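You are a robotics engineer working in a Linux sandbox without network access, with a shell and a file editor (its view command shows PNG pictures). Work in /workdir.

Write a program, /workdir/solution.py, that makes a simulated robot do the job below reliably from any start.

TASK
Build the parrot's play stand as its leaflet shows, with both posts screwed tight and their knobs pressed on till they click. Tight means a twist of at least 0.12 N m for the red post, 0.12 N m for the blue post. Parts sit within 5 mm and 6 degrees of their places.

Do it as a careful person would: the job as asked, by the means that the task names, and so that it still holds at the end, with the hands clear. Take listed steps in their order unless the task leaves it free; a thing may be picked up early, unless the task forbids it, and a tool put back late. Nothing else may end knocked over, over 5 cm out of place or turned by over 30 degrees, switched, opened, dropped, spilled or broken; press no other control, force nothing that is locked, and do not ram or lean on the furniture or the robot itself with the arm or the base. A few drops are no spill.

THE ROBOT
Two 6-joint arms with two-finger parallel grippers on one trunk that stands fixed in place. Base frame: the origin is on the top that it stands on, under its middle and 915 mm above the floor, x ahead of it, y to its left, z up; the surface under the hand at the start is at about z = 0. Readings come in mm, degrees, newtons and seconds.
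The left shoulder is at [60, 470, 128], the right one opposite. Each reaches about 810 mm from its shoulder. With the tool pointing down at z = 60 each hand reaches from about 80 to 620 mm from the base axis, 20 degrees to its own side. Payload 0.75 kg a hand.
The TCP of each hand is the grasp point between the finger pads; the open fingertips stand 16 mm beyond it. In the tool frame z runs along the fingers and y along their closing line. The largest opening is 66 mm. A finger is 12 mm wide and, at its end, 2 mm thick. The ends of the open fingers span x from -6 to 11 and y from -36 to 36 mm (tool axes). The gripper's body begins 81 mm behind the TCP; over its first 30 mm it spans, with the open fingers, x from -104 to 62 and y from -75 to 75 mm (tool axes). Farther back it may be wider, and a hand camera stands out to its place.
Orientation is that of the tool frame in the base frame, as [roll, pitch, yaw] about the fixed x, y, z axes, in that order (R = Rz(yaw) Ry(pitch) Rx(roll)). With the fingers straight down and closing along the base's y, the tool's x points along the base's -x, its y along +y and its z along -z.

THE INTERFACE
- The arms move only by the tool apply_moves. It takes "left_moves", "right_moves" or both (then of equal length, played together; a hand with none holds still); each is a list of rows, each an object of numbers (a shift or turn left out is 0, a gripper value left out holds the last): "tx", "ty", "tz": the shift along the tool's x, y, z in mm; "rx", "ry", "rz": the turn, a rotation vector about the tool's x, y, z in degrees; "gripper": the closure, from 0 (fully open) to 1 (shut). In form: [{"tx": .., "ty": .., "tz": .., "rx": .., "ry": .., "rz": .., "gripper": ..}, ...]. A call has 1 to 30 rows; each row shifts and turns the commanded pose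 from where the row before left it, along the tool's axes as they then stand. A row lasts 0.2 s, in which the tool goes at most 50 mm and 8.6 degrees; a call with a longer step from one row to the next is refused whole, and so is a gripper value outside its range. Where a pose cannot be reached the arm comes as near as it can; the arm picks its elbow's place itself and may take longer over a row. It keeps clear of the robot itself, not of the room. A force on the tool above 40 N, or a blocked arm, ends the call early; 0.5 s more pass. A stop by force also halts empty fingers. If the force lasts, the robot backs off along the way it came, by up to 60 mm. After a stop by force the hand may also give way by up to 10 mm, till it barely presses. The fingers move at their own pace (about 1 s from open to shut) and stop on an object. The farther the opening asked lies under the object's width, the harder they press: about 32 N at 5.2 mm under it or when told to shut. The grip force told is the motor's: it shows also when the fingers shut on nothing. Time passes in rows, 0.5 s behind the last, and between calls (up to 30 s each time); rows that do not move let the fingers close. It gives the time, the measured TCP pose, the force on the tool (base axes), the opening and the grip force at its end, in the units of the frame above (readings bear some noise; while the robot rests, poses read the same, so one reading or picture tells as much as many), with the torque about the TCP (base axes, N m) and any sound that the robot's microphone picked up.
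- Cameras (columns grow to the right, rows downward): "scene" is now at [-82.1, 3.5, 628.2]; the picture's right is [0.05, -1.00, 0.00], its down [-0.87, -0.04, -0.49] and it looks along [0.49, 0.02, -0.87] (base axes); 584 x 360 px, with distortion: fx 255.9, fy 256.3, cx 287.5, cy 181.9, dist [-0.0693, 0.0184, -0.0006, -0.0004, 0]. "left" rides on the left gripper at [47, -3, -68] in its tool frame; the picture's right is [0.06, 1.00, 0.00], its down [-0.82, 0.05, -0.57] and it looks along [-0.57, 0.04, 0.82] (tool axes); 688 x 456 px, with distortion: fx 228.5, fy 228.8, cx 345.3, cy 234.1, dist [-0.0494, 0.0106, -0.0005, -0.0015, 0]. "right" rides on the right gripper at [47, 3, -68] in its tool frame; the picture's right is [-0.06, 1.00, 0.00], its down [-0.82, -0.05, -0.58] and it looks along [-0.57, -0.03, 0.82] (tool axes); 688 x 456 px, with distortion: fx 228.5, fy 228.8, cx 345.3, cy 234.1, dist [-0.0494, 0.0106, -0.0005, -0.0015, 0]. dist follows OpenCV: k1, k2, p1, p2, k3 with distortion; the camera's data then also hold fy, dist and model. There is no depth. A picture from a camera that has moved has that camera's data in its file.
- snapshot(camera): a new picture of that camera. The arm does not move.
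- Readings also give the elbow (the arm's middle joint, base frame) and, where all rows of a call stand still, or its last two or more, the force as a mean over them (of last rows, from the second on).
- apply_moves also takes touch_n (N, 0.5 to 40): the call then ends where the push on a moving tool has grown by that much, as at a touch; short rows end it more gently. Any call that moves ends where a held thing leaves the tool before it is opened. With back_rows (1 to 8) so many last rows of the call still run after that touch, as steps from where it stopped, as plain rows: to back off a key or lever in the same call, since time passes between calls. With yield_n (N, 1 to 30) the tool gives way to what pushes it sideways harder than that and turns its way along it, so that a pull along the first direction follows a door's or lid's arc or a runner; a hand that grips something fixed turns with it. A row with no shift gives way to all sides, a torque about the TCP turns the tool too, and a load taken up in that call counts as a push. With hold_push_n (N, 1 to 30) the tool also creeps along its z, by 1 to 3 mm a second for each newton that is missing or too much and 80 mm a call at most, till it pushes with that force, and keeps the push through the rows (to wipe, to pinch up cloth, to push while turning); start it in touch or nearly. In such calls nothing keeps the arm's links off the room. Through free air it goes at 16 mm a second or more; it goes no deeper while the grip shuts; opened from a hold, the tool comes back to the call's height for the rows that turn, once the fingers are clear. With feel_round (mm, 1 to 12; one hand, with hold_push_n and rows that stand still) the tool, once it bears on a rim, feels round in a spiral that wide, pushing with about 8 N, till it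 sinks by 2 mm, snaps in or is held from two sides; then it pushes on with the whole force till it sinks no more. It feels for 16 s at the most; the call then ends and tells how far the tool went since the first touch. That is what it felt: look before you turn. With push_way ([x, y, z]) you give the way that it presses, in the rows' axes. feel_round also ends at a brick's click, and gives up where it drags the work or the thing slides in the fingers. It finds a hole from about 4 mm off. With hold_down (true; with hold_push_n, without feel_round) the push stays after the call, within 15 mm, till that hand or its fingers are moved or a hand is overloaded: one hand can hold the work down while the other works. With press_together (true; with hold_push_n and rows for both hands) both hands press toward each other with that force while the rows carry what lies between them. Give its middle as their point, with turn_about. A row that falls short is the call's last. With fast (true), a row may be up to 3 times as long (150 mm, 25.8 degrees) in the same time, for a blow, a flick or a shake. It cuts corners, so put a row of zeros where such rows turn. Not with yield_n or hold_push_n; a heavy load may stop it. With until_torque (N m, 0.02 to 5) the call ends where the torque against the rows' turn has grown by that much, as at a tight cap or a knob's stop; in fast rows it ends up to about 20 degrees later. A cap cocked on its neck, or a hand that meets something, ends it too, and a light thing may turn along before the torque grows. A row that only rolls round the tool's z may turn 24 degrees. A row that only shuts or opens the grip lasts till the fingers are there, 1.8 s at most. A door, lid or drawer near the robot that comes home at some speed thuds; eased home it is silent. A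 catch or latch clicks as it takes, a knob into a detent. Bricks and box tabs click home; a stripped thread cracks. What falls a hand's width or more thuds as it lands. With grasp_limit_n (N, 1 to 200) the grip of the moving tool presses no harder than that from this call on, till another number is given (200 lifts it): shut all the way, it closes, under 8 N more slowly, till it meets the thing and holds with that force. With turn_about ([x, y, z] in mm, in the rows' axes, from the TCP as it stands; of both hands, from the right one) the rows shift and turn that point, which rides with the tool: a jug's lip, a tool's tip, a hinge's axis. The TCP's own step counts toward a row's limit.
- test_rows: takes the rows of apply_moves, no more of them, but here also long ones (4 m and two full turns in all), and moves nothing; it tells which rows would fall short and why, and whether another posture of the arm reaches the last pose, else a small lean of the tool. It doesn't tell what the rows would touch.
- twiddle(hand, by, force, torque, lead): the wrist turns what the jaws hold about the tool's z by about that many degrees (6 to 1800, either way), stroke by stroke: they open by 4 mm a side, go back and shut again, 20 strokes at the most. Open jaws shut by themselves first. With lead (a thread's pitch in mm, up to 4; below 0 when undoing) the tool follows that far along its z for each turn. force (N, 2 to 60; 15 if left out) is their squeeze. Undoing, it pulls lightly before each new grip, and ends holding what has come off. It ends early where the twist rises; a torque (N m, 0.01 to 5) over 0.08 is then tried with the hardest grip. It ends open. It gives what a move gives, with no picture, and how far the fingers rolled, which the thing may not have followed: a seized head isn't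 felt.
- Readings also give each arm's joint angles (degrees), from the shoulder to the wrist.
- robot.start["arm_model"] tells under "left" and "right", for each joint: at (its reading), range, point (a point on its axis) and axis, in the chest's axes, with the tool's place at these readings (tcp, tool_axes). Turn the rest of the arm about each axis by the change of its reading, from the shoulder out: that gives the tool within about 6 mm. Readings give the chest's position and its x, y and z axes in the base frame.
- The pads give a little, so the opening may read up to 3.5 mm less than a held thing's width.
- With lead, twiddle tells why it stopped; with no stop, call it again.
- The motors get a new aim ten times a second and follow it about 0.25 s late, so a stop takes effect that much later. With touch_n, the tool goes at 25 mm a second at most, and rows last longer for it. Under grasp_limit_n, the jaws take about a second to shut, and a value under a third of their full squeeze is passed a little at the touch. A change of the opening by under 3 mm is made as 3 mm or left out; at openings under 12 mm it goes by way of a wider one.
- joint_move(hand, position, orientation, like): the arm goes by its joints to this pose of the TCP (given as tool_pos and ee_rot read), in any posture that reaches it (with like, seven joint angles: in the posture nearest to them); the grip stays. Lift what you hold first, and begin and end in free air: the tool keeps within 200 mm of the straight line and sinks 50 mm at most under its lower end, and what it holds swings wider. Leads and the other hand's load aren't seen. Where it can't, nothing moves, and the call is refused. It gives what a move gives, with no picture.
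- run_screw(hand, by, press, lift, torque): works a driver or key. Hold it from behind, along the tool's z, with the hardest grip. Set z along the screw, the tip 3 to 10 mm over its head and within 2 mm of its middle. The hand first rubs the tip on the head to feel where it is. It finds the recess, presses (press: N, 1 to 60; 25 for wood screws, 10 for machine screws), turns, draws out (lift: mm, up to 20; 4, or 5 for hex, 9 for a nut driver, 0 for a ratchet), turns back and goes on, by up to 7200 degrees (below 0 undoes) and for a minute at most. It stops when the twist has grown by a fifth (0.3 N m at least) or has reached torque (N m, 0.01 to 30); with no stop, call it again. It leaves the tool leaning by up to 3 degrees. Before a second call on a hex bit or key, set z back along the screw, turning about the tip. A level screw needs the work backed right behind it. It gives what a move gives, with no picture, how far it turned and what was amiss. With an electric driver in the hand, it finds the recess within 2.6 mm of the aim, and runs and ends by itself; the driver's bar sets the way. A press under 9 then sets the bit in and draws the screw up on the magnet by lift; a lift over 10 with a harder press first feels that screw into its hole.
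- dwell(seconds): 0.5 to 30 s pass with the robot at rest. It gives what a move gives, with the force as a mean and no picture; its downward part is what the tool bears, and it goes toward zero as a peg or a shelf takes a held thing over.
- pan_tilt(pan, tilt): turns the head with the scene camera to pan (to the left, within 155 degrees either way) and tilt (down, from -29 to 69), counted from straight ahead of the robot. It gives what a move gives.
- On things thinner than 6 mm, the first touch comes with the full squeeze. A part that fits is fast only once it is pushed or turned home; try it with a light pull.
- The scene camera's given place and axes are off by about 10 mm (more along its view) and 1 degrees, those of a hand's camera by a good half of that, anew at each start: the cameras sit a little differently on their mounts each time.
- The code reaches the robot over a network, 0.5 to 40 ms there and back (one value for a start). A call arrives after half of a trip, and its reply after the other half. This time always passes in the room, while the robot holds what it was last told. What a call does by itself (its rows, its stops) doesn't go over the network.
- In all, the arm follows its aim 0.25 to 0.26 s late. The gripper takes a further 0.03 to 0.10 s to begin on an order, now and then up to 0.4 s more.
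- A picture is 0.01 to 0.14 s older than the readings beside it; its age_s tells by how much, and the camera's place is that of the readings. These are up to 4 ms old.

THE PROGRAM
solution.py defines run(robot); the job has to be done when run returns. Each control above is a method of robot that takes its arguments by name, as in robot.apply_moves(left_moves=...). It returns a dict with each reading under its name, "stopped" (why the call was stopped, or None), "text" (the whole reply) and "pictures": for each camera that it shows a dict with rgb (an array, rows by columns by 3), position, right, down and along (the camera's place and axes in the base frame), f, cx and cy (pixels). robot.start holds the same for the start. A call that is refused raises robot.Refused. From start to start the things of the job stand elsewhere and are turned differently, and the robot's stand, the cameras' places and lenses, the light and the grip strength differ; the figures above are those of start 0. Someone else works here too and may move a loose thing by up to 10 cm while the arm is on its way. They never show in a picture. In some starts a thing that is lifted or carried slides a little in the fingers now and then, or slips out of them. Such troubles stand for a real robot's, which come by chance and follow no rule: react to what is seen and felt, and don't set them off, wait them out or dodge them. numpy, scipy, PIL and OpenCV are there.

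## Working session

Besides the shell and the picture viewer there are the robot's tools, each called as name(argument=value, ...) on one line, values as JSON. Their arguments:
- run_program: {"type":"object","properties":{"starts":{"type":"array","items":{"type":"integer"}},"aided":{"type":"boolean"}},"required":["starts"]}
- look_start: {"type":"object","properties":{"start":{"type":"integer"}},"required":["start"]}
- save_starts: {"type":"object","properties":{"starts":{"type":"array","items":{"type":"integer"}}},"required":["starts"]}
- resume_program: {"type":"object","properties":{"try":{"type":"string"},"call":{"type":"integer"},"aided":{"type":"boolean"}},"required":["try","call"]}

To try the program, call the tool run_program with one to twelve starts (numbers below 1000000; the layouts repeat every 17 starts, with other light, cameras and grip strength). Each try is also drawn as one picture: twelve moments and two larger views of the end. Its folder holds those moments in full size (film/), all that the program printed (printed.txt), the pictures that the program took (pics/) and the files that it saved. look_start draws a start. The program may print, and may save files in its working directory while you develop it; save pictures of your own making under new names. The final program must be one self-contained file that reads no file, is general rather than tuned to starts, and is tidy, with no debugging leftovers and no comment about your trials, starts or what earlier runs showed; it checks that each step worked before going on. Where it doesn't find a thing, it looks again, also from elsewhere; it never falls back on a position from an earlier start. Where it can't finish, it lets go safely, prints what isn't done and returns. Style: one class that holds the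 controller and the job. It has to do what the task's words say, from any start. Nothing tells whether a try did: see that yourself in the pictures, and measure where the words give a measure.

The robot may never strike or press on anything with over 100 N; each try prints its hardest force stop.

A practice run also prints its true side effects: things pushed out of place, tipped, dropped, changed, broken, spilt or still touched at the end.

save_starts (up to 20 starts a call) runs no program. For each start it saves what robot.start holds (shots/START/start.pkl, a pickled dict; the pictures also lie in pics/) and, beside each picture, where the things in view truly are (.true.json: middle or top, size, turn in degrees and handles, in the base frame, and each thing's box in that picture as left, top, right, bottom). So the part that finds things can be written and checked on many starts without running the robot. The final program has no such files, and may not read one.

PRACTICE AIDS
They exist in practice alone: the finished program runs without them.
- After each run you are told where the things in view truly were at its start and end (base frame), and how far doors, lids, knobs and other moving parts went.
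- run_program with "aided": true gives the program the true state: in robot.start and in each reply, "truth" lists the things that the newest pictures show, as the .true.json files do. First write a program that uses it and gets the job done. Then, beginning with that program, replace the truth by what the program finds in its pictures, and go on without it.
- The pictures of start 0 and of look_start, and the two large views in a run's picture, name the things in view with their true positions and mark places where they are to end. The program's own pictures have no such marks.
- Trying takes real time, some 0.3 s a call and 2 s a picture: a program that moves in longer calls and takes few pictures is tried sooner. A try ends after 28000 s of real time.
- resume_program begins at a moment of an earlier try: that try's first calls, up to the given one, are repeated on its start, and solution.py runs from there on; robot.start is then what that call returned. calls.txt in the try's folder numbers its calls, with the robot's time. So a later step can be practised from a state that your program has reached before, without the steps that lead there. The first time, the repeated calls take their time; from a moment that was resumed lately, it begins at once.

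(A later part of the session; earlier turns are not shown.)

```bash
cd /workdir; cat src/i_handling.py
```

```text
    # ------------------------------------------------------------ steering by sight

    def other(self, arm):
        return self.arms[HANDS[arm.hand == 'left']]

    def tool_for(self, arm, node, place):
        return place if node is arm.tool else place @ inverse(node.place)

    def look_both(self, arm):
        """Looks with a hand's camera, and with the other one if it is watching; each thing keeps its better match."""
        self.look(arm.hand)
        if self.watching:
            matches = [(thing.share, thing.shown) for thing in self.known()]
            self.look(self.other(arm).hand)
            for thing, match in zip(self.known(), matches):
                thing.share, thing.shown = max(match, (thing.share, thing.shown), key=lambda match: match[0] * min(match[1], 15))

    def after_contact(self, arm):
        self.loosen(self.base, (0.5, 0.5, 0, 0, 0, 0.2))
        self.allow_slip(arm, 0.7)
        self.look_both(arm)

    def offsets(self, arm, node, goal, landing=False):
        """How a node, the tool or what it holds, lies to a goal.

        errors holds the sideways misses of its two ends, its tilt and its height, and rates how each joint changes
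        them.  With landing, the misses and the tilt are those that it would have if the shoulder alone lowered it there.
        """
        place, slopes = self.locate(node)
        joints, misses = slopes[:, arm.at[:6]], apply(place, node.ends) - apply(goal, node.ends)
        shifts = np.array([joints[:3] + cross(joints[3:].T, end).T for end in apply(place, node.ends)])
        both = np.c_[np.r_[misses[:, :2].ravel(), gap(goal, place)[3:5], misses[:, 2].mean()],
                     np.vstack([*shifts[:, :2], joints[3:5], shifts[:, 2].mean(0)])]
        if landing:
            both[:6] -= np.outer(both[:6, 2], both[6] / both[6, 2])
        return Record(errors=both[:, 0], rates=both[:, 1:], aside=sideways(both[:, 0]), tilt=length(both[4:6, 0]),
                      height=both[6, 0], lowest=misses[:, 2].min(), highest=misses[:, 2].max())

    def approach(self, arm, node, goal, now, height, leave):
        """Takes a step toward a pose so high over the goal: by the wrist if that will do, else by the whole arm."""
        errors = now.errors - height * np.eye(7)[6]
        change = trim(errors, now.rates, WRIST)
        if abs((errors + now.rates @ change)[6]) > leave:
            change = trim(errors, now.rates, WRIST + SHOULDER_JOINT)
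        rest = errors + now.rates @ change
        if now.aside < 6 and abs(errors[6]) < 12 and sideways(rest) < 0.4 and length(rest[4:6]) < 1.4:
            self.creep(arm, change)
        else:
            self.expect_free(self.glide(arm, self.tool_for(arm, node, shifted(goal, height * Z)), 6.0))

    def steer(self, arm, node, goal, within, tries=3, looked=False):
        """Brings a node to the pose that goal() gives, with a look before each step."""
        for attempt in range(tries + 1):
            if attempt or not looked:
                self.look(arm.hand)
            now, leave = self.offsets(arm, node, goal()), max(within, 1.8)
            self.report('  miss', now.errors, now.aside)
            if now.aside < within and abs(now.height) < leave and now.tilt < leave:
                return
            if attempt < tries:
                self.approach(arm, node, goal(), now, 0, leave - 0.5)
        if max(now.aside, abs(now.height)) > within + 3.5:
            raise Trouble(f'the {arm.hand} hand does not get where it should')

    def reach(self, arm, tool):
        q = self.joints_to(arm, tool)
        if leeway(q - arm.errors[:6]) < -2.5:
            raise Trouble(f'the {arm.hand} arm cannot reach')
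        self.travel(arm, q)

    def back_off(self, arm, distance):
        self.expect_free(self.glide(arm, self.where(arm.tool) @ pose(-distance * Z)))

    def lift(self, arm, height):
        self.expect_free(self.glide(arm, shifted(self.where(arm.tool), height * Z), 10.0, free=False))

    # ------------------------------------------------------------ taking and leaving

    def rate_descents(self, arm, thing, tools, rise):
        """The costs of lowering a part from so high to where the tool has these poses, and of backing off from it."""
        led = shifted(tools[..., None, :, :], np.linspace(rise, 0, int(rise / 45) + 2)[:, None] * Z)
        return self.rate(arm, np.concatenate([led, led[..., -1:, :, :] @ pose(-thing.style.back * Z)], -3), thing.style.width + 12)[0]

    def choose(self, thing, start, end, rise):
        """The best way to take a part at start, given that it is to be lowered to end from so high."""
        best, style = Record(cost=np.inf), thing.style
        holds = style.turns @ style.holds[:, None]
        taken = start @ holds
        for arm in self.arms.values():
            costs, _ = self.rate(arm, np.stack([taken @ pose(-style.back * Z), taken, shifted(taken, 30 * Z)], 2), style.opening)
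            usable = np.flatnonzero(costs.min(1) < np.inf)
            for kind, onward in zip(usable, self.rate_descents(arm, thing, end @ holds[usable], rise)):
                cost = style.costs[kind] + costs[kind].min() + onward.min()
                if cost < best.cost:
                    best = Record(cost=cost, arm=arm, hold=style.holds[kind], turn=style.turns[costs[kind].argmin()])
        return best

    def take(self, thing, way):
        """Picks a part up."""
        arm, style = way.arm, thing.style
        self.park(self.other(arm))
        arm.closure = 1 - style.opening / OPEN

        def hold(back=0.0):
            return self.where(thing) @ way.turn @ way.hold @ pose(-back * Z)

        self.reach(arm, hold(style.back))
        self.loosen(thing, (1.5, 1.5, 0, 0, 0, turnable(thing.form, thing.place)))
        picture = self.look(arm.hand)
        self.report('at hand', thing.share, thing.shown)
        if thing.share < 0.65 and self.has_moved(arm.hand, picture, thing) or thing.share < 0.4:
            raise Trouble(f'the {thing.name} is not where it was')
        self.steer(arm, arm.tool, lambda: hold(style.back), 2.5, 2, looked=True)
        self.expect_free(self.glide(arm, hold(), 8.0))
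        self.steer(arm, arm.tool, hold, 1.5, 2)
        self.grip(arm, 0, grasp_limit_n=200)
        self.report('gripped', thing.name, arm.opening, self.reading[arm.hand + '_finger_force'])
        if not -6 < arm.opening - style.width < 3:
            raise Trouble(f'the fingers have missed the {thing.name}')
        self.put(thing, inverse(self.where(arm.tool)) @ self.where(thing) @ way.turn, np.full(6, 1.5), arm.tool)
        arm.held, arm.grasped = thing, arm.opening
        self.lift(arm, 30)
        self.look(arm.hand)
        self.report('in hand', gap(inverse(way.hold), thing.place))

    def carry(self, arm, ends, rise):
        """Takes the held part to so high over the best of these poses, and tells which that is."""
        thing = arm.held
        tools = ends @ inverse(thing.place)
        costs = self.rate_descents(arm, thing, tools, rise)
        if costs.min() == np.inf:
            raise Trouble(f'the {thing.name} cannot be put there as it is held')
        self.reach(arm, shifted(tools[costs.argmin()], (rise + 6) * Z))
        self.allow_slip(arm, 1)
        self.look(arm.hand)
        return costs.argmin()

    def let_go(self, arm, parent=None):
        """Opens the fingers round the held part, and backs off from it."""
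        thing, arm.held = arm.held, None
        place = self.where(thing) if parent is None else inverse(self.where(parent)) @ self.where(thing)
        self.put(thing, place, np.full(6, 1.5), parent)
        self.grip(arm, arm.grasped + 17)
        self.back_off(arm, thing.style.back)
        self.look_both(arm)

    def free_spots(self, thing):
        """Lists of poses at which a part could rest: on the base, and then on the bare table between the arms."""
        lies = thing.form.lies[0][None] if thing.kind != 'post' else about(2, np.arange(0, 360, 45.0)) @ thing.form.lies[1]
        others = [other for other in self.known() if other is not thing and other is not self.base]
        spots = (self.where(self.base) @ pose(lattice([0], (-70, -30), [BASE_TOP]))[:, None] @ lies).reshape(-1, 4, 4)
        yield [spot for spot in spots if self.room(moved_spheres(spot, thing.form.beads), others).min() > 15 and thing.kind != 'post']
        for arm in self.arms.values():
            self.park(arm)
        picture = self.look('scene')
        xs, ys = np.arange(20.0, 520, 4), np.arange(-260.0, 260, 4)
        pixels = pixels_of(picture, lattice(xs, ys, [0])).reshape(len(xs), len(ys), 2)
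        light, strength = [cv2.medianBlur(sample(image, pixels), 5) for image in (picture.light, picture.strength)]
        bare = (light > np.percentile(light, 85) - 0.17) & (strength < 0.11) & in_view(picture, pixels)
        room = 4 * cv2.distanceTransform(np.pad(bare, 1).astype(np.uint8), cv2.DIST_L2, 5)[1:-1, 1:-1]
        spots = (pose(lattice(xs[::4], ys[::4], [0]))[:, None] @ lies).reshape(-1, 4, 4)
        beads = moved_spheres(spots, thing.form.beads)
        spots = spots[(sample(room, (beads[..., 1::-1] - [ys[0], xs[0]]) / 4) > beads[..., 3] + 8).all(1)]
        yield spots[np.argsort(np.max([length(spots[:, :3, 3] - shoulder) for shoulder in SHOULDERS.values()], 0))][:40]

    def hand_over(self, thing):
        """Sets a part down at a spot from where it can be taken to its seat."""
        best = (np.inf, None, None)
        for spots in self.free_spots(thing):
            for spot in spots:
                onward = self.choose(thing, spot, self.seat_of(thing), thing.style.rims[0] + 10)
                way = self.choose(thing, self.where(thing), spot, 20) if onward.cost < best[0] else onward
                if way.cost + onward.cost < best[0]:
                    best = (way.cost + onward.cost, way, spot)
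            if best[1]:
                break
        _, way, spot = best
        if way:
            self.report('hand over', best[0], spot[:3, 3], way.arm.hand)
            self.take(thing, way)
            self.set_down(way.arm, spot[None])

    def set_down(self, arm, spots):
        """Leaves the held part at the best of these spots."""
        thing = arm.held
        ends = (np.asarray(spots)[:, None] @ thing.style.turns).reshape(-1, 4, 4)
        spot = ends[self.carry(arm, ends, 20)]
        self.steer(arm, thing, lambda: shifted(spot, 15 * Z), 4.0, 1)
        spot = pose(np.r_[self.where(thing)[:2, 3], spot[2, 3]], spot[:3, :3])
        self.expect_free(self.glide(arm, self.tool_for(arm, thing, shifted(spot, -2 * Z)), 4.0, free=False))
        self.let_go(arm)
        self.put(thing, spot, (3, 3, 0.7, 0.3, 0.3, 3 * turnable(thing.form, spot)))
        self.look(arm.hand)

    def put_aside(self, arm):
        """Leaves the held part at any free spot."""
        for spots in self.free_spots(arm.held):
            try:
                if len(spots):
                    return self.set_down(arm, spots)
            except Trouble:
                if not arm.held:
                    raise
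        raise Trouble(f'there is no room to put the {arm.held.name} down')

    # ------------------------------------------------------------ fitting

    def seat_of(self, thing):
        return self.where(self.base) @ thing.seat

    def is_seated(self, thing):
        """Whether a part is believed to rest at its seat, fast or not."""
        if not thing.found or self.holder(thing):
            return False
        place = inverse(self.seat_of(thing)) @ self.where(thing)
        ends = apply(place, thing.ends)
        misses = min(ends - thing.ends, ends[::-1] - thing.ends, key=lambda misses: length(misses).max())
        upright = thing.kind == 'rung' or angle_between(place[:3, 2], Z) < 6
        return upright and length(misses[:, :2]).max() < 5 and -4 < misses[:, 2].min() and misses[:, 2].max() < thing.style.rest + 4

    def hover(self, arm, goal, within):
        """Brings the held part just over goal(), to where it is about to land on it."""
        for attempt in range(8):
            now = self.offsets(arm, arm.held, goal(), landing=True)
            self.report('  aim', now.errors, now.aside)
            if now.aside < within + 0.9 and now.tilt < 1.6 and 0.7 < now.lowest and now.height < 11 or attempt == 7:
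                return now
            self.approach(arm, arm.held, goal(), now, 4.5 + now.height - now.lowest, 2.5)
            self.look_both(arm)

    def work_in(self, arm, goal, depth, rubs=RUBS):
        """Rubs the held part about on what it bears on till it has sunk so far under goal(); tells whether it did.

        Each rub aims so far short along the part's x, and swings it so far along its x, along its y and about its z.
        """
        for rub in (*rubs, None):
            self.after_contact(arm)
            aim = goal(rub[0] if rub else 0)
            now = self.offsets(arm, arm.held, aim)
            self.report('rim', now.errors, now.highest)
            if now.highest < -depth or not rub or now.aside > 6 or now.tilt > 5:
                return now.highest < -depth
            across = unit(np.cross(Z, np.diff(apply(aim, arm.held.ends), axis=0)[0]))[:2]
            swings = np.array([np.tile(aim[:2, 0], 2), np.tile(aim[:2, 1], 2), np.r_[across, -across]]) * np.c_[list(rub[1:])]
            steps = [trim(np.r_[errors, 0, 0, 0], now.rates, WRIST, level=True) for errors in (now.errors[:4], *swings)]
            self.wiggle(arm, steps[0] - (0.9 + max(now.lowest, 0)) / now.rates[6, 1] * SHOULDER_JOINT, np.array(steps[1:]))

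    def pass_rim(self, arm, seat, rim, within):
        """Lowers the held part past a rim; seat(height) gives its pose that high over its seat."""
        def goal(short):
            return shifted(seat(rim), aside) @ pose(-short * np.sign(cant) * X) @ about(1, cant)

        thing, style = arm.held, arm.held.style
        cants = style.cant * np.array(BOTH)
        cant = cants[self.rate(arm, (seat(rim) @ about(1, cants) @ inverse(thing.place))[:, None], arm.opening)[0].argmin()]
        drift = np.zeros(3)
        for attempt in range(7):
            aside = 0.35 * np.sqrt(attempt) * turn(137 * attempt * Z) @ X - drift
            now = self.hover(arm, lambda: goal(style.rubs[0][0]), within)
            change = trim(np.r_[now.errors[:6], 0], now.rates, WRIST)
            self.creep(arm, change - (now.highest + now.rates[6] @ change + 3.5) / now.rates[6, 1] * SHOULDER_JOINT, free=False)
            if self.work_in(arm, goal, 2.2, style.rubs):
                return
            now = self.offsets(arm, thing, seat(rim))
            drift[:2] = np.clip(0.5 * drift[:2] + 0.25 * (now.errors[:2] + now.errors[2:4]), -1.2, 1.2)
            self.lift(arm, 6 - min(now.lowest, 0))
            self.after_contact(arm)
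            if self.rate_descents(arm, thing, self.tool_for(arm, thing, seat(0))[None], rim)[0] == np.inf:
                raise Trouble(f'the {thing.name} has turned too far in the fingers')
        raise Trouble(f'the {thing.name} does not go in')

    def fetch(self, thing):
        """Takes a part so that it can be brought to its seat, by way of the other hand if need be."""
        for attempt in range(2):
            way = self.choose(thing, self.where(thing), self.seat_of(thing), thing.style.rims[0] + 10)
            if way.cost < (np.inf if attempt else 8):
                self.report('way', thing.name, way.cost, way.arm.hand, way.hold[:3, 3])
                return self.take(thing, way)
            if not attempt:
                self.hand_over(thing)
        raise Trouble(f'no hand can take the {thing.name} to its place')

    def bring(self, arm):
        """Takes the held part to its seat and leaves it there."""
        thing, style = arm.held, arm.held.style
        spin = style.turns[self.carry(arm, self.seat_of(thing) @ style.turns, style.rims[0] + 10)]

        def seat(height):
            return shifted(self.seat_of(thing) @ spin, height * Z)

        self.checkpoint('hover')
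        self.watching = style.within[-1] < 1 and self.watch(self.other(arm), apply(seat(style.rims[-1] + 3), style.ends))
        self.look_both(arm)
        if self.base.share < 0.3 and self.base.shown > 40:
            self.base.found = False
            raise Trouble('the base is not where it was')
        for rim, within in zip(style.rims, style.within):
            self.pass_rim(arm, seat, rim, within)
        for height in np.linspace(rim - 5, style.rest - 2.5, int(rim / 45) + 2)[1:]:
            self.expect_free(self.glide(arm, self.tool_for(arm, thing, seat(height)), 5.0, free=False))
            if height > style.rest:
                self.after_contact(arm)
        if not self.work_in(arm, lambda short: seat(style.rest + 3), 0):
            raise Trouble(f'the {thing.name} does not go all the way down')
        self.let_go(arm, self.base)
        self.watching = False
        self.report('left at', gap(seat(0), self.where(thing)), thing.share, thing.shown)
        if not self.is_seated(thing) or thing.share < 0.35 and thing.shown > 15:
            raise Trouble(f'the {thing.name} has not stayed in its place')
```

```bash
cd /workdir; cat src/j_job.py src/h_survey.py
```

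```text
    # ------------------------------------------------------------ screwing

    def roll(self, arm, by, pace=23.0, **options):
        """Turns the last joint alone, and tells why it stopped early if it did."""
        count = min(int(abs(by) / pace) + 1, 30)
        arm.aim = arm.aim @ about(2, by)
        if self.note(self.robot.apply_moves(**{arm.hand + '_moves': [{'rz': by / count}] * count}, **options)):
            self.guess_aim(arm)
        return self.reading['stopped']

    def twist(self, arm, post, by, pace, torque):
        """Grips the post from above and turns it; tells whether the twist rose by torque."""
        def grasp():
            tool = self.where(arm.tool)
            return pose(apply(self.where(post), SCREW_HOLD[:3, 3]), align(tool[:3, 2], -Z) @ tool[:3, :3])

        self.steer(arm, arm.tool, grasp, 1.2)
        self.grip(arm, 0, grasp_limit_n=200)
        if not -6 < arm.opening - post.style.width < 3:
            raise Trouble(f'the fingers have missed the {post.name}')
        before = arm.q[5]
        stopped = self.roll(arm, by, pace, until_torque=torque)
        self.report('twist', torque, arm.q[5] - before, self.reading[arm.hand + '_torque'][2], bool(stopped), gap(post.seat, post.place)[2])
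        self.grip(arm, 40)
        self.loosen(post, (0.1, 0.1, 1.5, 0.3, 0.3, 0))
        self.loosen(self.base, (1.5, 1.5, 0, 0, 0, 0.7))
        if stopped and 'torque' not in stopped:
            raise Trouble(stopped)
        return bool(stopped)

    def screw(self, post):
        """Screws a post that stands in its hole down till it is tight."""
        def height():
            return gap(post.seat, post.place)[2]

        rise = gap(self.seat_of(post), self.where(post))[2]
        self.put(post, shifted(post.seat, rise * Z), (0.3, 0.3, 1.5, 0.5, 0.5, 0), self.base)
        held = ANY_YAW @ SCREW_HOLD
        ways = np.vstack([np.stack([held @ pose(away), held], 1) for away in (-70 * Z, 40 * X - 25 * Z, -40 * X - 25 * Z)])
        costs = {hand: self.rate(arm, self.where(post) @ ways, 40)[0] for hand, arm in self.arms.items()}
        arm = self.arms[min(HANDS, key=lambda hand: costs[hand].min())]
        near, on = ways[costs[arm.hand].argmin()]
        if costs[arm.hand].min() == np.inf:
            raise Trouble(f'no hand can turn the {post.name}')
        self.report('screw', arm.hand, costs[arm.hand].min(), near[:3, 3])
        self.park(self.other(arm))
        arm.closure = 1 - 40 / OPEN
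        self.reach(arm, self.where(post) @ near)
        self.steer(arm, arm.tool, lambda: self.where(post) @ near, 4.0, 2)
        self.expect_free(self.glide(arm, self.where(post) @ on, 8.0))
        for stroke in range(8):
            self.expect_free(self.roll(arm, -150 - arm.q[5]))
            if self.twist(arm, post, 300, 23 if height() > 3 else 10, 0.1):
                self.expect_free(self.roll(arm, np.clip(arm.q[5], -150, 90) - arm.q[5] - 1))
                post.fast = (self.twist(arm, post, 28, 4, 0.17) or self.twist(arm, post, 22, 4, 0.13)) and height() < 2
                if post.fast:
                    break
        self.look(arm.hand)
        self.report('height', gap(post.seat, post.place))
        self.expect_free(self.roll(arm, self.joints_to(arm, self.where(post) @ on)[5] - self.posture(arm)[5]))
        self.expect_free(self.glide(arm, self.where(post) @ near))
        if not post.fast:
            raise Trouble(f'the {post.name} does not get tight')

    # ------------------------------------------------------------ pressing

    def bear(self, arm, force):
        """Makes the tool push down with about that force, by commanding each joint as far as it will trail."""
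        tool, points, axes = links(arm.hand, arm.q)
        load = burdens(arm.hand, arm.q)
        extra = (cross(apply(tool, 16 * Z) - points, -force / 1000 * Z) * axes).sum(1)
        lead = np.clip(extra / 0.5, -1, 1)
        aim = links(arm.hand, arm.q + (arm.trail * np.c_[load - extra, lead, lead * np.abs(load - extra)]).sum(1))[0]
        return self.command(arm, [*between(arm.aim, aim, 3), aim, aim])

    def press(self, knob):
        """Presses a knob that stands on its pin down with the fingertips, till it clicks."""
        def over(height):
            return shifted(pose(self.where(knob)[:3, 3]) @ tool, height * Z)

        tools = np.array([hold_at(27 * Z, lean, depth=16) @ pose(-min(lean / 2.5, 4) * X) for lean in (0, 10, 20, 30)])
        tools = (ANY_YAW @ tools[:, None]).reshape(-1, 4, 4)
        ways = np.stack([shifted(tools, self.where(knob)[:3, 3] + height * Z) for height in (25, 4)], 1)
        costs = {hand: self.rate(arm, ways, 8)[0] + angle_between(tools[:, :3, 2], -Z) / 12 for hand, arm in self.arms.items()}
        arm = self.arms[min(HANDS, key=lambda hand: costs[hand].min())]
        tool = tools[costs[arm.hand].argmin()]
        if costs[arm.hand].min() == np.inf:
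            raise Trouble(f'no hand can press the {knob.name}')
        self.report('press', arm.hand, costs[arm.hand].min(), angle_between(tool[:3, 2], -Z))
        self.park(self.other(arm))
        self.grip(arm, 8)
        self.reach(arm, over(25))
        self.steer(arm, arm.tool, lambda: over(25), 4.0, 1)
        self.expect_free(self.glide(arm, over(6), 5.0))
        self.steer(arm, arm.tool, lambda: over(5), 1.2)
        self.expect_free(self.glide(arm, over(-3), 3.0, free=False))
        for force in (10, 17, 24, 30, 36):
            if self.clicked or self.bear(arm, force):
                break
            self.report('bear', force, self.reading[arm.hand + '_contact_force'], gap(over(0), self.where(arm.tool)))
        knob.fast = self.clicked
        self.expect_free(self.glide(arm, over(25), 5.0, free=False))
        self.loosen(knob, (0.5, 0.5, 2, 0, 0, 0))
        self.loosen(self.base, (1.5, 1.5, 0, 0, 0, 0.7))
        self.look(arm.hand)
        self.report('knob at', gap(knob.seat, knob.place))
        if not knob.fast:
            raise Trouble(f'the {knob.name} does not click')

    # ------------------------------------------------------------ the job

    def draw_back(self, arm):
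        """Gets a hand clear of whatever it is close to, with what it holds."""
        if arm.held:
            now = self.offsets(arm, arm.held, self.seat_of(arm.held))
            over_seat = length(gap(self.seat_of(arm.held), self.where(arm.held))[:2]) < 15
            self.lift(arm, max(25, over_seat * (arm.held.style.rims[0] + 15 - now.height)))
        elif self.clearances(arm, self.posture(arm)).min() < 12:
            self.grip(arm, arm.opening + 17 * (arm.closure > 0.95))
            for distance in (70, 35):
                if leeway(self.joints_to(arm, self.where(arm.tool) @ pose(-distance * Z)) - arm.errors[:6]) > 0:
                    return self.back_off(arm, distance)

    def confirm(self, thing):
        """Makes sure where a thing is: by a look at where it was, or else by a search."""
        if not (thing.found and self.is_there(thing)):
            self.search(thing, apply(self.where(thing), thing.form.middle)[:2])

    def recover(self, thing, regrip):
        """Gets the hands clear after trouble with a part, and makes sure where things are."""
        self.watching = False
        for arm in self.arms.values():
            self.draw_back(arm)
        self.confirm(self.base)
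        if not self.holder(thing):
            self.confirm(thing)
        elif regrip:
            self.put_aside(self.holder(thing))

    def check_on_parts(self):
        """Looks over the table from the head for things that are no longer where they were."""
        picture = self.look('scene')
        self.report('scene', ' '.join('%s:%d/%d' % (t.name[0] + t.name.split()[-1][0], 100 * t.share, t.shown) for t in self.known()))
        for thing in self.known():
            if thing.parent is None and thing.share < 0.3 and thing.shown > 12 and self.has_moved('scene', picture, thing):
                self.confirm(thing)

    def install(self, thing):
        """Puts a part in its place and makes it fast, starting over after each trouble."""
        for attempt in range(6):
            try:
                if attempt or not thing.found:
                    self.recover(thing, regrip=attempt % 2 == 0)
                if not self.is_seated(thing):
                    if not self.holder(thing):
                        self.check_on_parts()
                        self.fetch(thing)
                    self.clicked = False
                    self.bring(self.holder(thing))
                if not thing.fast:
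                    (self.screw if thing.kind == 'post' else self.press)(thing)
                self.checkpoint('DONE ' + thing.name)
                return
            except (Trouble, self.robot.Refused) as trouble:
                self.report('TROUBLE', trouble)
                self.checkpoint('trouble')
        if not self.is_seated(thing):
            raise Trouble(f'the {thing.name} could not be put in its place')

    def inspect(self):
        """Looks the stand over with both hands; a part that neither sees in its place counts as lost."""
        shares = {}
        for arm in self.arms.values():
            self.park(self.other(arm))
            picture = self.view(arm, self.where(self.base)[:2, 3], 450)
            if picture:
                self.look(arm.hand, picture)
                for thing in self.known():
                    if thing.shown > 15:
                        shares[thing.name] = max(thing.share, shares.get(thing.name, 0))
        self.report('inspect', {name: round(float(share), 2) for name, share in shares.items()})
        for name, share in shares.items():
            self.things[name].found = share > 0.25

    def left_to_do(self):
        return [thing for thing in map(self.things.get, seats()) if not (self.is_seated(thing) and thing.fast)]

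    def build(self):
        self.survey()
        self.checkpoint('survey')
        for thing in self.left_to_do():
            self.install(thing)
        self.inspect()
        for thing in self.left_to_do():
            self.install(thing)

    def finish(self):
        """Leaves nothing in the hands, takes them out of the way and says what is not done."""
        for arm in self.arms.values():
            try:
                self.draw_back(arm)
                if arm.held:
                    self.put_aside(arm)
                self.park(arm)
            except (Trouble, self.robot.Refused) as trouble:
                print(trouble)
        names = [thing.name for thing in self.left_to_do()]
        print('Not done: ' + ', '.join(names) if names else 'The play stand is built.')

    def run(self):
        try:
            self.build()
        except (Trouble, self.robot.Refused) as trouble:
            print(f'Giving up: {trouble}')
        self.finish()

    # ------------------------------------------------------------ finding the parts

    def survey(self):
        """Finds every part, and learns how each arm and camera lies to its readings."""
        for arm in self.arms.values():
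            self.take_picture(arm.hand, self.robot.start['pictures'][arm.hand])
            self.park(arm)
        picture = self.take_picture('scene')
        self.find('scene', picture, self.base)
        for name, thing in self.things.items():
            if name.split()[0] in HUES:
                self.find('scene', picture, thing)
        for hand, spots in SURVEY_SPOTS.items():
            for spot in spots:
                picture = self.view(self.arms[hand], spot)
                if picture and spot is spots[0]:
                    self.find(hand, picture, self.base, afresh=not self.base.found)
                if picture:
                    self.look(hand, picture)
                    for thing in self.things.values():
                        if not thing.found and thing is not self.base:
                            self.find(hand, picture, thing, area_around(spot))
            self.park(self.arms[hand])
        for thing in self.things.values():
            if not thing.found:
                self.search(thing, WORK_AREA.mean(0))
        self.surveying = False

    def look_at(self, spot, distance=370.0):
        """Looks down on a spot with each free hand that can, the nearer one first; yields the hand and its picture."""
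        for hand in sorted(HANDS, key=lambda hand: length(SHOULDERS[hand][:2] - spot)):
            if not self.arms[hand].held:
                self.park(self.other(self.arms[hand]))
                picture = self.view(self.arms[hand], spot, distance)
                if picture:
                    yield hand, self.look(hand, picture)

    def is_there(self, thing):
        """Tells whether a close look shows a thing where it is believed to be."""
        self.loosen(thing, (1.5, 1.5, 0, 0, 0, turnable(thing.form, thing.place)))
        for hand, picture in self.look_at(apply(self.where(thing), thing.form.middle)[:2], 230 + thing.form.radius):
            if thing.share > 0.55 and thing.shown > 10:
                return True
        return False

    def search(self, thing, around):
        """Looks for a thing, standing or fallen: around a spot, from the head, and then ever farther from the spot."""
        def views():
            for hand, picture in self.look_at(around):
                yield hand, picture, area_around(around)
            for arm in self.arms.values():
                self.park(arm)
            yield 'scene', self.look('scene'), WORK_AREA
            grid = lattice((100, 350), np.arange(-480, 400, 200), [0])[:, :2]
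            for spot in grid[np.argsort(length(grid - around))]:
                for hand, picture in islice(self.look_at(spot), 1):
                    yield hand, picture, area_around(spot)

        thing.found = False
        for name, picture, area in views():
            thing.found = self.find(name, picture, thing, area, anyhow=True) and self.is_there(thing)
            if thing.found:
                return
        raise Trouble(f'the {thing.name} is nowhere to be seen')
```

```bash
cd /workdir; cat src/f_belief.py
```

```text
# ---------------------------------------------------------------- the controller and the job

PLAY = np.array([1.0, 1.0, 1.0, 0.22, 0.22, 0.22])  # how far a tool may lie from where its arm's model puts it
MISFIT = np.array([0.12, 0.12, 0.12, 0.0012, 0.0012, 0.0012, 0.35])  # of a shape in one picture: mm, radians, pixels
WRIST, SHOULDER_JOINT = np.array([0, 0, 0, 1, 1, 1.0]), np.eye(6)[1]
WORK_AREA = np.array([[-60.0, -630.0], [500.0, 450.0]])
SURVEY_SPOTS = {'left': [(250, 60), (240, 250)], 'right': [(260, -200), (340, -390)]}
TALLEST_PART = 215.0
SURROUNDINGS = [shape(solids=[solid]) for solid in (
    box(475, 600, -200, 200, 0, 100), box(505, 600, -640, 460, 0, 150), box(600, 660, -640, 460, 0, 330),
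    box(410, 620, -800, -640, 0, 340), drum(50, 0, 70), box(-150, 18, -32, 32, 0, 120), box(-150, 0, -25, 25, 0, 220),
    box(-150, -25, -25, 25, 0, 560), box(-150, -10, -60, 60, 560, 700))]


def area_around(spot, reach=170.0):
    return np.clip(spot + np.array([[-reach], [reach]]), *WORK_AREA)


class Trouble(Exception):
    """A step did not go as it should."""


class PlayStandBuilder:
    """Keeps a belief about the arms, cameras and parts, corrects it from pictures, and builds the stand.

    The belief is a tree of nodes, each with its pose in its parent's frame, and one covariance over all of them.
    """

    def __init__(self, robot):
        self.robot = robot
        self.reading = robot.start
        self.covariance = np.zeros((0, 0))
        self.nodes = []
        self.fixed = self.new_unknowns(np.zeros(6))
        self.arms = {hand: self.new_arm(hand) for hand in HANDS}
        self.cameras = {hand: arm.camera for hand, arm in self.arms.items()}
        self.cameras['scene'] = self.new_node(None, camera_pose(robot.start['pictures']['scene']), (9, 9, 11, 1, 1, 1))
        self.things = {name: self.new_thing(name, form) for name, form in kit().items()}
        self.base = self.things['base']
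        self.surveying, self.watching, self.clicked = True, False, False

    # ------------------------------------------------------------ belief

    def new_unknowns(self, spreads):
        count = len(self.covariance)
        self.covariance = np.pad(self.covariance, (0, len(spreads)))
        self.covariance[count:, count:] = np.diag(np.square(spreads))
        return np.arange(count, count + len(spreads))

    def new_node(self, parent, place, spreads, arm=None, **more):
        self.nodes.append(Record(parent=parent, place=place, at=self.new_unknowns(spreads), arm=arm, **more))
        return self.nodes[-1]

    def new_thing(self, name, form):
        """A thing is found while its place is known; it is fast once it is screwed tight or has clicked."""
        kind = next((word for word in name.split() if word in STYLES), 'base')
        return self.new_node(None, np.eye(4), np.zeros(6), name=name, form=form, kind=kind, style=STYLES.get(kind),
                             ends=STYLES[kind].ends if kind in STYLES else None, seat=seats().get(name),
                             found=False, fast=kind not in ('post', 'knob'), share=0.0, shown=0.0)

    def new_arm(self, hand):
        """An arm's unknowns: its stand, each joint's offset and sag, the play that is left, and the camera's mount."""
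        q = joints_of(self.reading, hand)
        told = links(hand, q)[0]
        arm = Record(hand=hand, q=q, aim=told, aim_known=False, held=None, grasped=0.0, closure=0.0, opening=OPEN, errors=np.zeros(12),
                     bias=np.zeros(6), trail=TRAIL.copy(), trail_covariance=TRAIL_SPREAD[:, None] ** 2 * np.eye(3),
                     at=self.new_unknowns([1.2, 1.2, 1.2, 2.2, 2.2, 2.5, 0, 0.12, 0.2, 0.5, 0.5, 0]),
                     mount=inverse(told) @ camera_pose(self.robot.start['pictures'][hand]))
        stand = self.new_node(None, pose(SHOULDERS[hand]), (2, 2, 2, 0.3, 0.3, 0))
        arm.tool = self.new_node(stand, np.eye(4), PLAY, arm, ends=np.outer(BOTH, 15 * Y))
        arm.camera = self.new_node(arm.tool, arm.mount, (6, 6, 6, 0.5, 0.5, 0.5))
        return arm

    def locate(self, node):
        """The pose of a node, and how each unknown would shift and turn it (as a twist about the origin)."""
        outer, slopes = self.locate(node.parent) if node.parent else (np.eye(4), np.zeros((6, len(self.covariance))))
        if node.arm:
            arm, load = node.arm, burdens(node.arm.hand, node.arm.q)
            outer = outer @ pose(-SHOULDERS[arm.hand])
            tool, points, axes = links(arm.hand, arm.q + arm.errors[:6] + arm.errors[6:] * load)
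            joints = twists(apply(outer, points), axes @ outer[:3, :3].T)
            slopes[:, arm.at] = np.c_[joints, joints * load]
            outer = outer @ tool
        place = outer @ node.place
        slopes[:3, node.at[:3]] = outer[:3, :3]
        slopes[:, node.at[3:]] = twists(place[:3, 3], outer[:3, :3].T)
        return place, slopes

    def where(self, node):
        return self.locate(node)[0]

    def known(self):
        return [thing for thing in self.things.values() if thing.found and (thing.parent is not self.base or self.base.found)]

    def put(self, thing, place, spreads, parent=None):
        """Starts the belief about a thing afresh; place and spreads are in the frame of its new parent."""
        thing.parent, thing.place = parent, place
        self.covariance[thing.at] = self.covariance[:, thing.at] = 0
        self.loosen(thing, spreads)

    def loosen(self, node, spreads):
        self.covariance[node.at, node.at] += np.square(spreads)

    def allow_slip(self, arm, amount):
        """Allows for the held thing having slid between the pads by about so much, or swung about them."""
        thing = arm.held
        ways = block_diag(np.eye(3), np.eye(3))
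        ways[:3, 3:] = twists(6 * Z - thing.place[:3, 3], np.eye(3))[:3]
        ways *= amount * np.array([1, 0.3, 1, 0.5, 2, 0.5])
        self.covariance[np.ix_(thing.at, thing.at)] += ways @ ways.T

    def correct(self, change):
        for node in self.nodes:
            node.place = nudged(node.place, change[node.at])
        for arm in self.arms.values():
            arm.errors = arm.errors + change[arm.at]

    def follow(self, arm, q):
        """Takes in new joint angles; the farther the tool went, the less is known of its play."""
        step = gap(links(arm.hand, arm.q)[0], links(arm.hand, q)[0])
        arm.q = q
        kept = np.exp(-(length(step[:3]) + 3 * length(step[3:])) / 250)
        arm.tool.place = nudged(np.eye(4), kept * gap(np.eye(4), arm.tool.place))
        self.covariance[arm.tool.at] *= kept
        self.covariance[:, arm.tool.at] *= kept
        self.loosen(arm.tool, PLAY * np.sqrt((1.08 if step.any() else 1.02) - kept ** 2))

    def note(self, reading):
        """Takes in a reply of the robot, and tells why the call was stopped if it was."""
        self.reading = reading
        self.clicked |= 'snap' in reading['text']
        for hand, arm in self.arms.items():
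            self.follow(arm, joints_of(reading, hand))
            arm.opening = max(reading[hand + '_opening'], 0.0)
        for arm in self.arms.values():
            if arm.held and (arm.opening < arm.grasped - 4 or 'left the tool' in (reading['stopped'] or '')):
                thing, arm.held = arm.held, None
                self.put(thing, self.where(thing), np.zeros(6))
                thing.found = False
                self.guess_aim(arm)
                raise Trouble(f'the {thing.name} has slipped out of the fingers')
        return reading['stopped']

    # ------------------------------------------------------------ seeing

    def study(self, camera, picture, things, spheres):
        """Corrects the belief so that the things lie on their edges in the picture.

        Each thing is left with how many of its edge points showed and the share of them that matched.
        """
        change, trusted, count = np.zeros(len(self.covariance)), np.ones(len(things)), len(things)
        for rounds in range(12):
            picture.pose, eye_slopes = self.locate(camera)
            places, slopes = zip(*[self.locate(thing) for thing in things])
            marks = visible_marks(picture, [(thing.form, place) for thing, place in zip(things, places)], spheres)
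            owned = (marks.owners == np.arange(count)[:, None]).astype(float)
            if not len(marks.points):
                shown = share = np.zeros(count)
                break
            middles = np.array([apply(place, thing.form.middle) for thing, place in zip(things, places)])
            moves = np.array(slopes) - eye_slopes
            moves[:, :3] += np.cross(moves[:, 3:], middles[:, :, None], axis=1)
            linked = moves.reshape(6 * count, -1) @ self.covariance
            expected = linked @ moves.reshape(6 * count, -1).T
            grain = np.maximum(0.4 * length(marks.slopes), 1.0)
            rates = np.c_[marks.slopes, cross(marks.points - middles[marks.owners], marks.slopes), grain]
            own = expected.reshape(count, 6, count, 6)[np.arange(count), :, np.arange(count)]
            scatter = np.sqrt(np.abs(np.einsum('ni,nij,nj->n', rates[:, :6], own[marks.owners], rates[:, :6])))
            extra = np.minimum(3 * scatter, 45) * 0.6 ** rounds
            reaches = 2 * grain + extra
            offsets, found = find_edges(picture, marks, reaches)
            last = rounds > 0 and np.percentile(extra / grain, 95) < 1.2 or rounds == 11
            misses, so_far = -offsets, (moves @ change).ravel()
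            for narrowing in (2, 3, 4, 5, 5):
                widths = np.maximum(reaches / narrowing, 0.6 * grain)
                weights = (found * marks.weights * trusted[marks.owners] / np.maximum(widths, 0.9 * grain) ** 2
                           / (1 + (misses / widths) ** 2) ** 1.5)
                firm = ((owned * weights) @ (rates[:, :, None] * rates[:, None]).reshape(-1, 49)).reshape(-1, 7, 7)
                pull = ((owned * weights * offsets) @ rates)[..., None]
                eased = np.linalg.solve(np.eye(7) + firm * MISFIT ** 2, np.concatenate([firm, pull], 2))
                firm = block_diag(*eased[:, :6, :6])
                gain = np.linalg.inv(np.eye(6 * count) + firm @ expected)
                total = linked.T @ gain @ (firm @ so_far + eased[:, :6, 7].ravel())
                misses = ((moves @ (total - change))[marks.owners] * rates[:, :6]).sum(1) - offsets
                shown = owned @ marks.weights
                share = owned @ (marks.weights * found * (np.abs(misses) < 1.1 * grain)) / np.maximum(shown, 1)
                if last and narrowing == 4:
                    trusted = (share > 0.3) & (shown > 4)
            self.correct(total - change)
            change = total
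            if last:
                self.covariance -= linked.T @ gain @ firm @ linked
                self.covariance = (self.covariance + self.covariance.T) / 2
                break
        picture.pose = self.where(camera)
        for k, thing in enumerate(things):
            thing.shown, thing.share = shown[k], share[k]

    def take_picture(self, name, data=None):
        """A picture with its camera's believed pose; that of a hand has its own fingers blanked out."""
        picture = develop(data or self.robot.snapshot(camera=name)['pictures'][name])
        if name in HANDS:
            arm = self.arms[name]
            if arm.opening > OPEN - 1 and np.trace(self.covariance[np.ix_(arm.camera.at, arm.camera.at)]) > 0.25:
                fingers = Record(parent=arm.tool, place=np.eye(4), at=self.fixed, arm=None, form=finger_shape(OPEN))
                self.study(arm.camera, picture, [fingers], np.zeros((0, 4)))
            blank_fingers(picture, arm.camera.place, arm.opening)
        picture.pose = self.where(self.cameras[name])
        return picture

    def other_arms(self, name):
        return np.vstack([self.arm_spheres(arm) for hand, arm in self.arms.items() if hand != name])

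    def look(self, name, picture=None):
        """Takes a picture and corrects the belief from it, with more doubt where it does not match at first."""
        picture = picture or self.take_picture(name)
        things, spheres, before, best = self.known(), self.other_arms(name), self.memory(), None
        for doubt in (0, 1, 3, 7):
            self.recall(before)
            for arm in self.arms.values():
                self.loosen(arm.tool, min(doubt, 3) * PLAY * (arm.hand == name))
                if arm.held:
                    self.allow_slip(arm, doubt)
            self.loosen(self.base, doubt * np.array([1.5, 1.5, 0, 0, 0, 0.5]))
            self.study(self.cameras[name], picture, things, spheres)
            matches = [(thing.share, thing.shown) for thing in things]
            score = sum(share * np.sqrt(shown) for share, shown in matches) / max(sum(np.sqrt(shown) for _, shown in matches), 1)
            main = min([thing.share for thing in things if thing.shown > 20 and (thing is self.base or self.holder(thing))], default=1)
            if best is None or score + main > best[0] + 0.06:
                best = (score + main, self.memory(), matches)
            if score > 0.6 and main > 0.6 or doubt == 3 and main > 0.45:
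                break
        self.recall(best[1])
        for thing, (share, shown) in zip(things, best[2]):
            thing.share, thing.shown = share, shown
        picture.pose = self.where(self.cameras[name])
        return picture

    def holder(self, thing):
        return next((arm for arm in self.arms.values() if arm.held is thing), None)

    def pin(self, name, picture, thing, found):
        """Corrects the belief so that the thing shows about where a search of the picture has found it."""
        points = thing.form.middle + 0.6 * thing.form.radius * turnable(thing.form, found) * spokes(4) @ found[:3, :3]
        place, slopes = self.locate(thing)
        slopes = slopes - self.locate(self.cameras[name])[1]
        misses = (pixels_of(picture, apply(found, points)) - pixels_of(picture, apply(place, points))).ravel()
        rates = np.vstack([(pixels_of(picture, point + np.eye(3)) - pixels_of(picture, point)).T
                           @ (slopes[:3] + np.cross(slopes[3:], point, axis=0)) for point in apply(place, points)])
        noise = (4 if thing is self.base else 2.5) ** 2 * np.eye(len(misses))
        gain = self.covariance @ rates.T @ np.linalg.inv(rates @ self.covariance @ rates.T + noise)
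        self.covariance -= gain @ rates @ self.covariance
        self.correct(gain @ misses)
        picture.pose = self.where(self.cameras[name])

    def memory(self):
        return ([(node.parent, node.place) for node in self.nodes], [arm.errors for arm in self.arms.values()],
                self.covariance.copy())

    def recall(self, memory):
        for node, (parent, place) in zip(self.nodes, memory[0]):
            node.parent, node.place = parent, place
        for arm, errors in zip(self.arms.values(), memory[1]):
            arm.errors = errors
        self.covariance = memory[2].copy()

    def find(self, name, picture, thing, area=WORK_AREA, anyhow=False, afresh=True):
        """Searches a picture for a thing within the area, and tells whether it was there.

        With anyhow it may also have fallen, or lie on the base.  Unless afresh, the thing is taken to be where it was
        and the camera to be off.
        """
        camera, before, best = self.cameras[name], self.memory(), Record(merit=0.0)
        others = [other for other in self.known() if other is not thing and other.parent is not thing]
        spheres = np.vstack([self.other_arms(name), *[moved_spheres(self.where(other), other.form.beads)
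                                                       for other in others if other is not self.base]])
        floors, slack = ([0], 0.1) if thing is self.base else ([TRAY_FLOOR / 2, BASE_TOP], 4) if anyhow else ([TRAY_FLOOR], 0.5)

        def possible(place, floor):
            beads = moved_spheres(place, thing.form.beads)
            return self.room(beads, others).min() > -4 and (floor < BASE_TOP or self.room(beads - [0, 0, 9, 0], others).min() < 0)

        places = [(score, place) for floor in floors for lie in thing.form.lies[:None if anyhow else 1]
                  for score, place in likely_places(picture, thing.form, lie, floor, *area)[:40]
                  if score > 0.5 and (not afresh or possible(place, floor))]
        for score, place in sorted(places, key=lambda found: -found[0])[:8]:
            if afresh:
                self.put(thing, place, (100, 100, slack, slack, slack, 30 * turnable(thing.form, place)))
            self.pin(name, picture, thing, place)
            self.study(camera, picture, [thing], spheres)
            self.report('  cand', thing.name, name, round(float(score), 2), place[:3, 3], round(thing.share, 2), round(thing.shown))
            if thing.share > 0.55 and thing.shown > 10 and score * thing.share > max(best.merit, 0.4):
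                best = Record(merit=score * thing.share, belief=self.memory(), match=(thing.share, thing.shown))
            self.recall(before)
            picture.pose = self.where(camera)
            if best.merit > 0.7:
                break
        if best.merit:
            self.recall(best.belief)
            picture.pose = self.where(camera)
            thing.found, (thing.share, thing.shown) = True, best.match
        return best.merit > 0

    def has_moved(self, name, picture, thing):
        """Tells whether a loose thing matches a picture better nearby than where it was; if so it is believed there."""
        before, match, middle = self.memory(), (thing.share, thing.shown), apply(self.where(thing), thing.form.middle)
        if (self.find(name, picture, thing, area_around(middle[:2], 125), anyhow=True) and thing.share > match[0] + 0.2
                and length((apply(self.where(thing), thing.form.middle) - middle)[:2]) > 5):
            self.report('MOVED', thing.name, match, thing.share, middle, self.where(thing)[:3, 3])
            return True
        self.recall(before)
        picture.pose = self.where(self.cameras[name])
        thing.share, thing.shown = match
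        return False

    def report(self, *words):
        print(*words)
```

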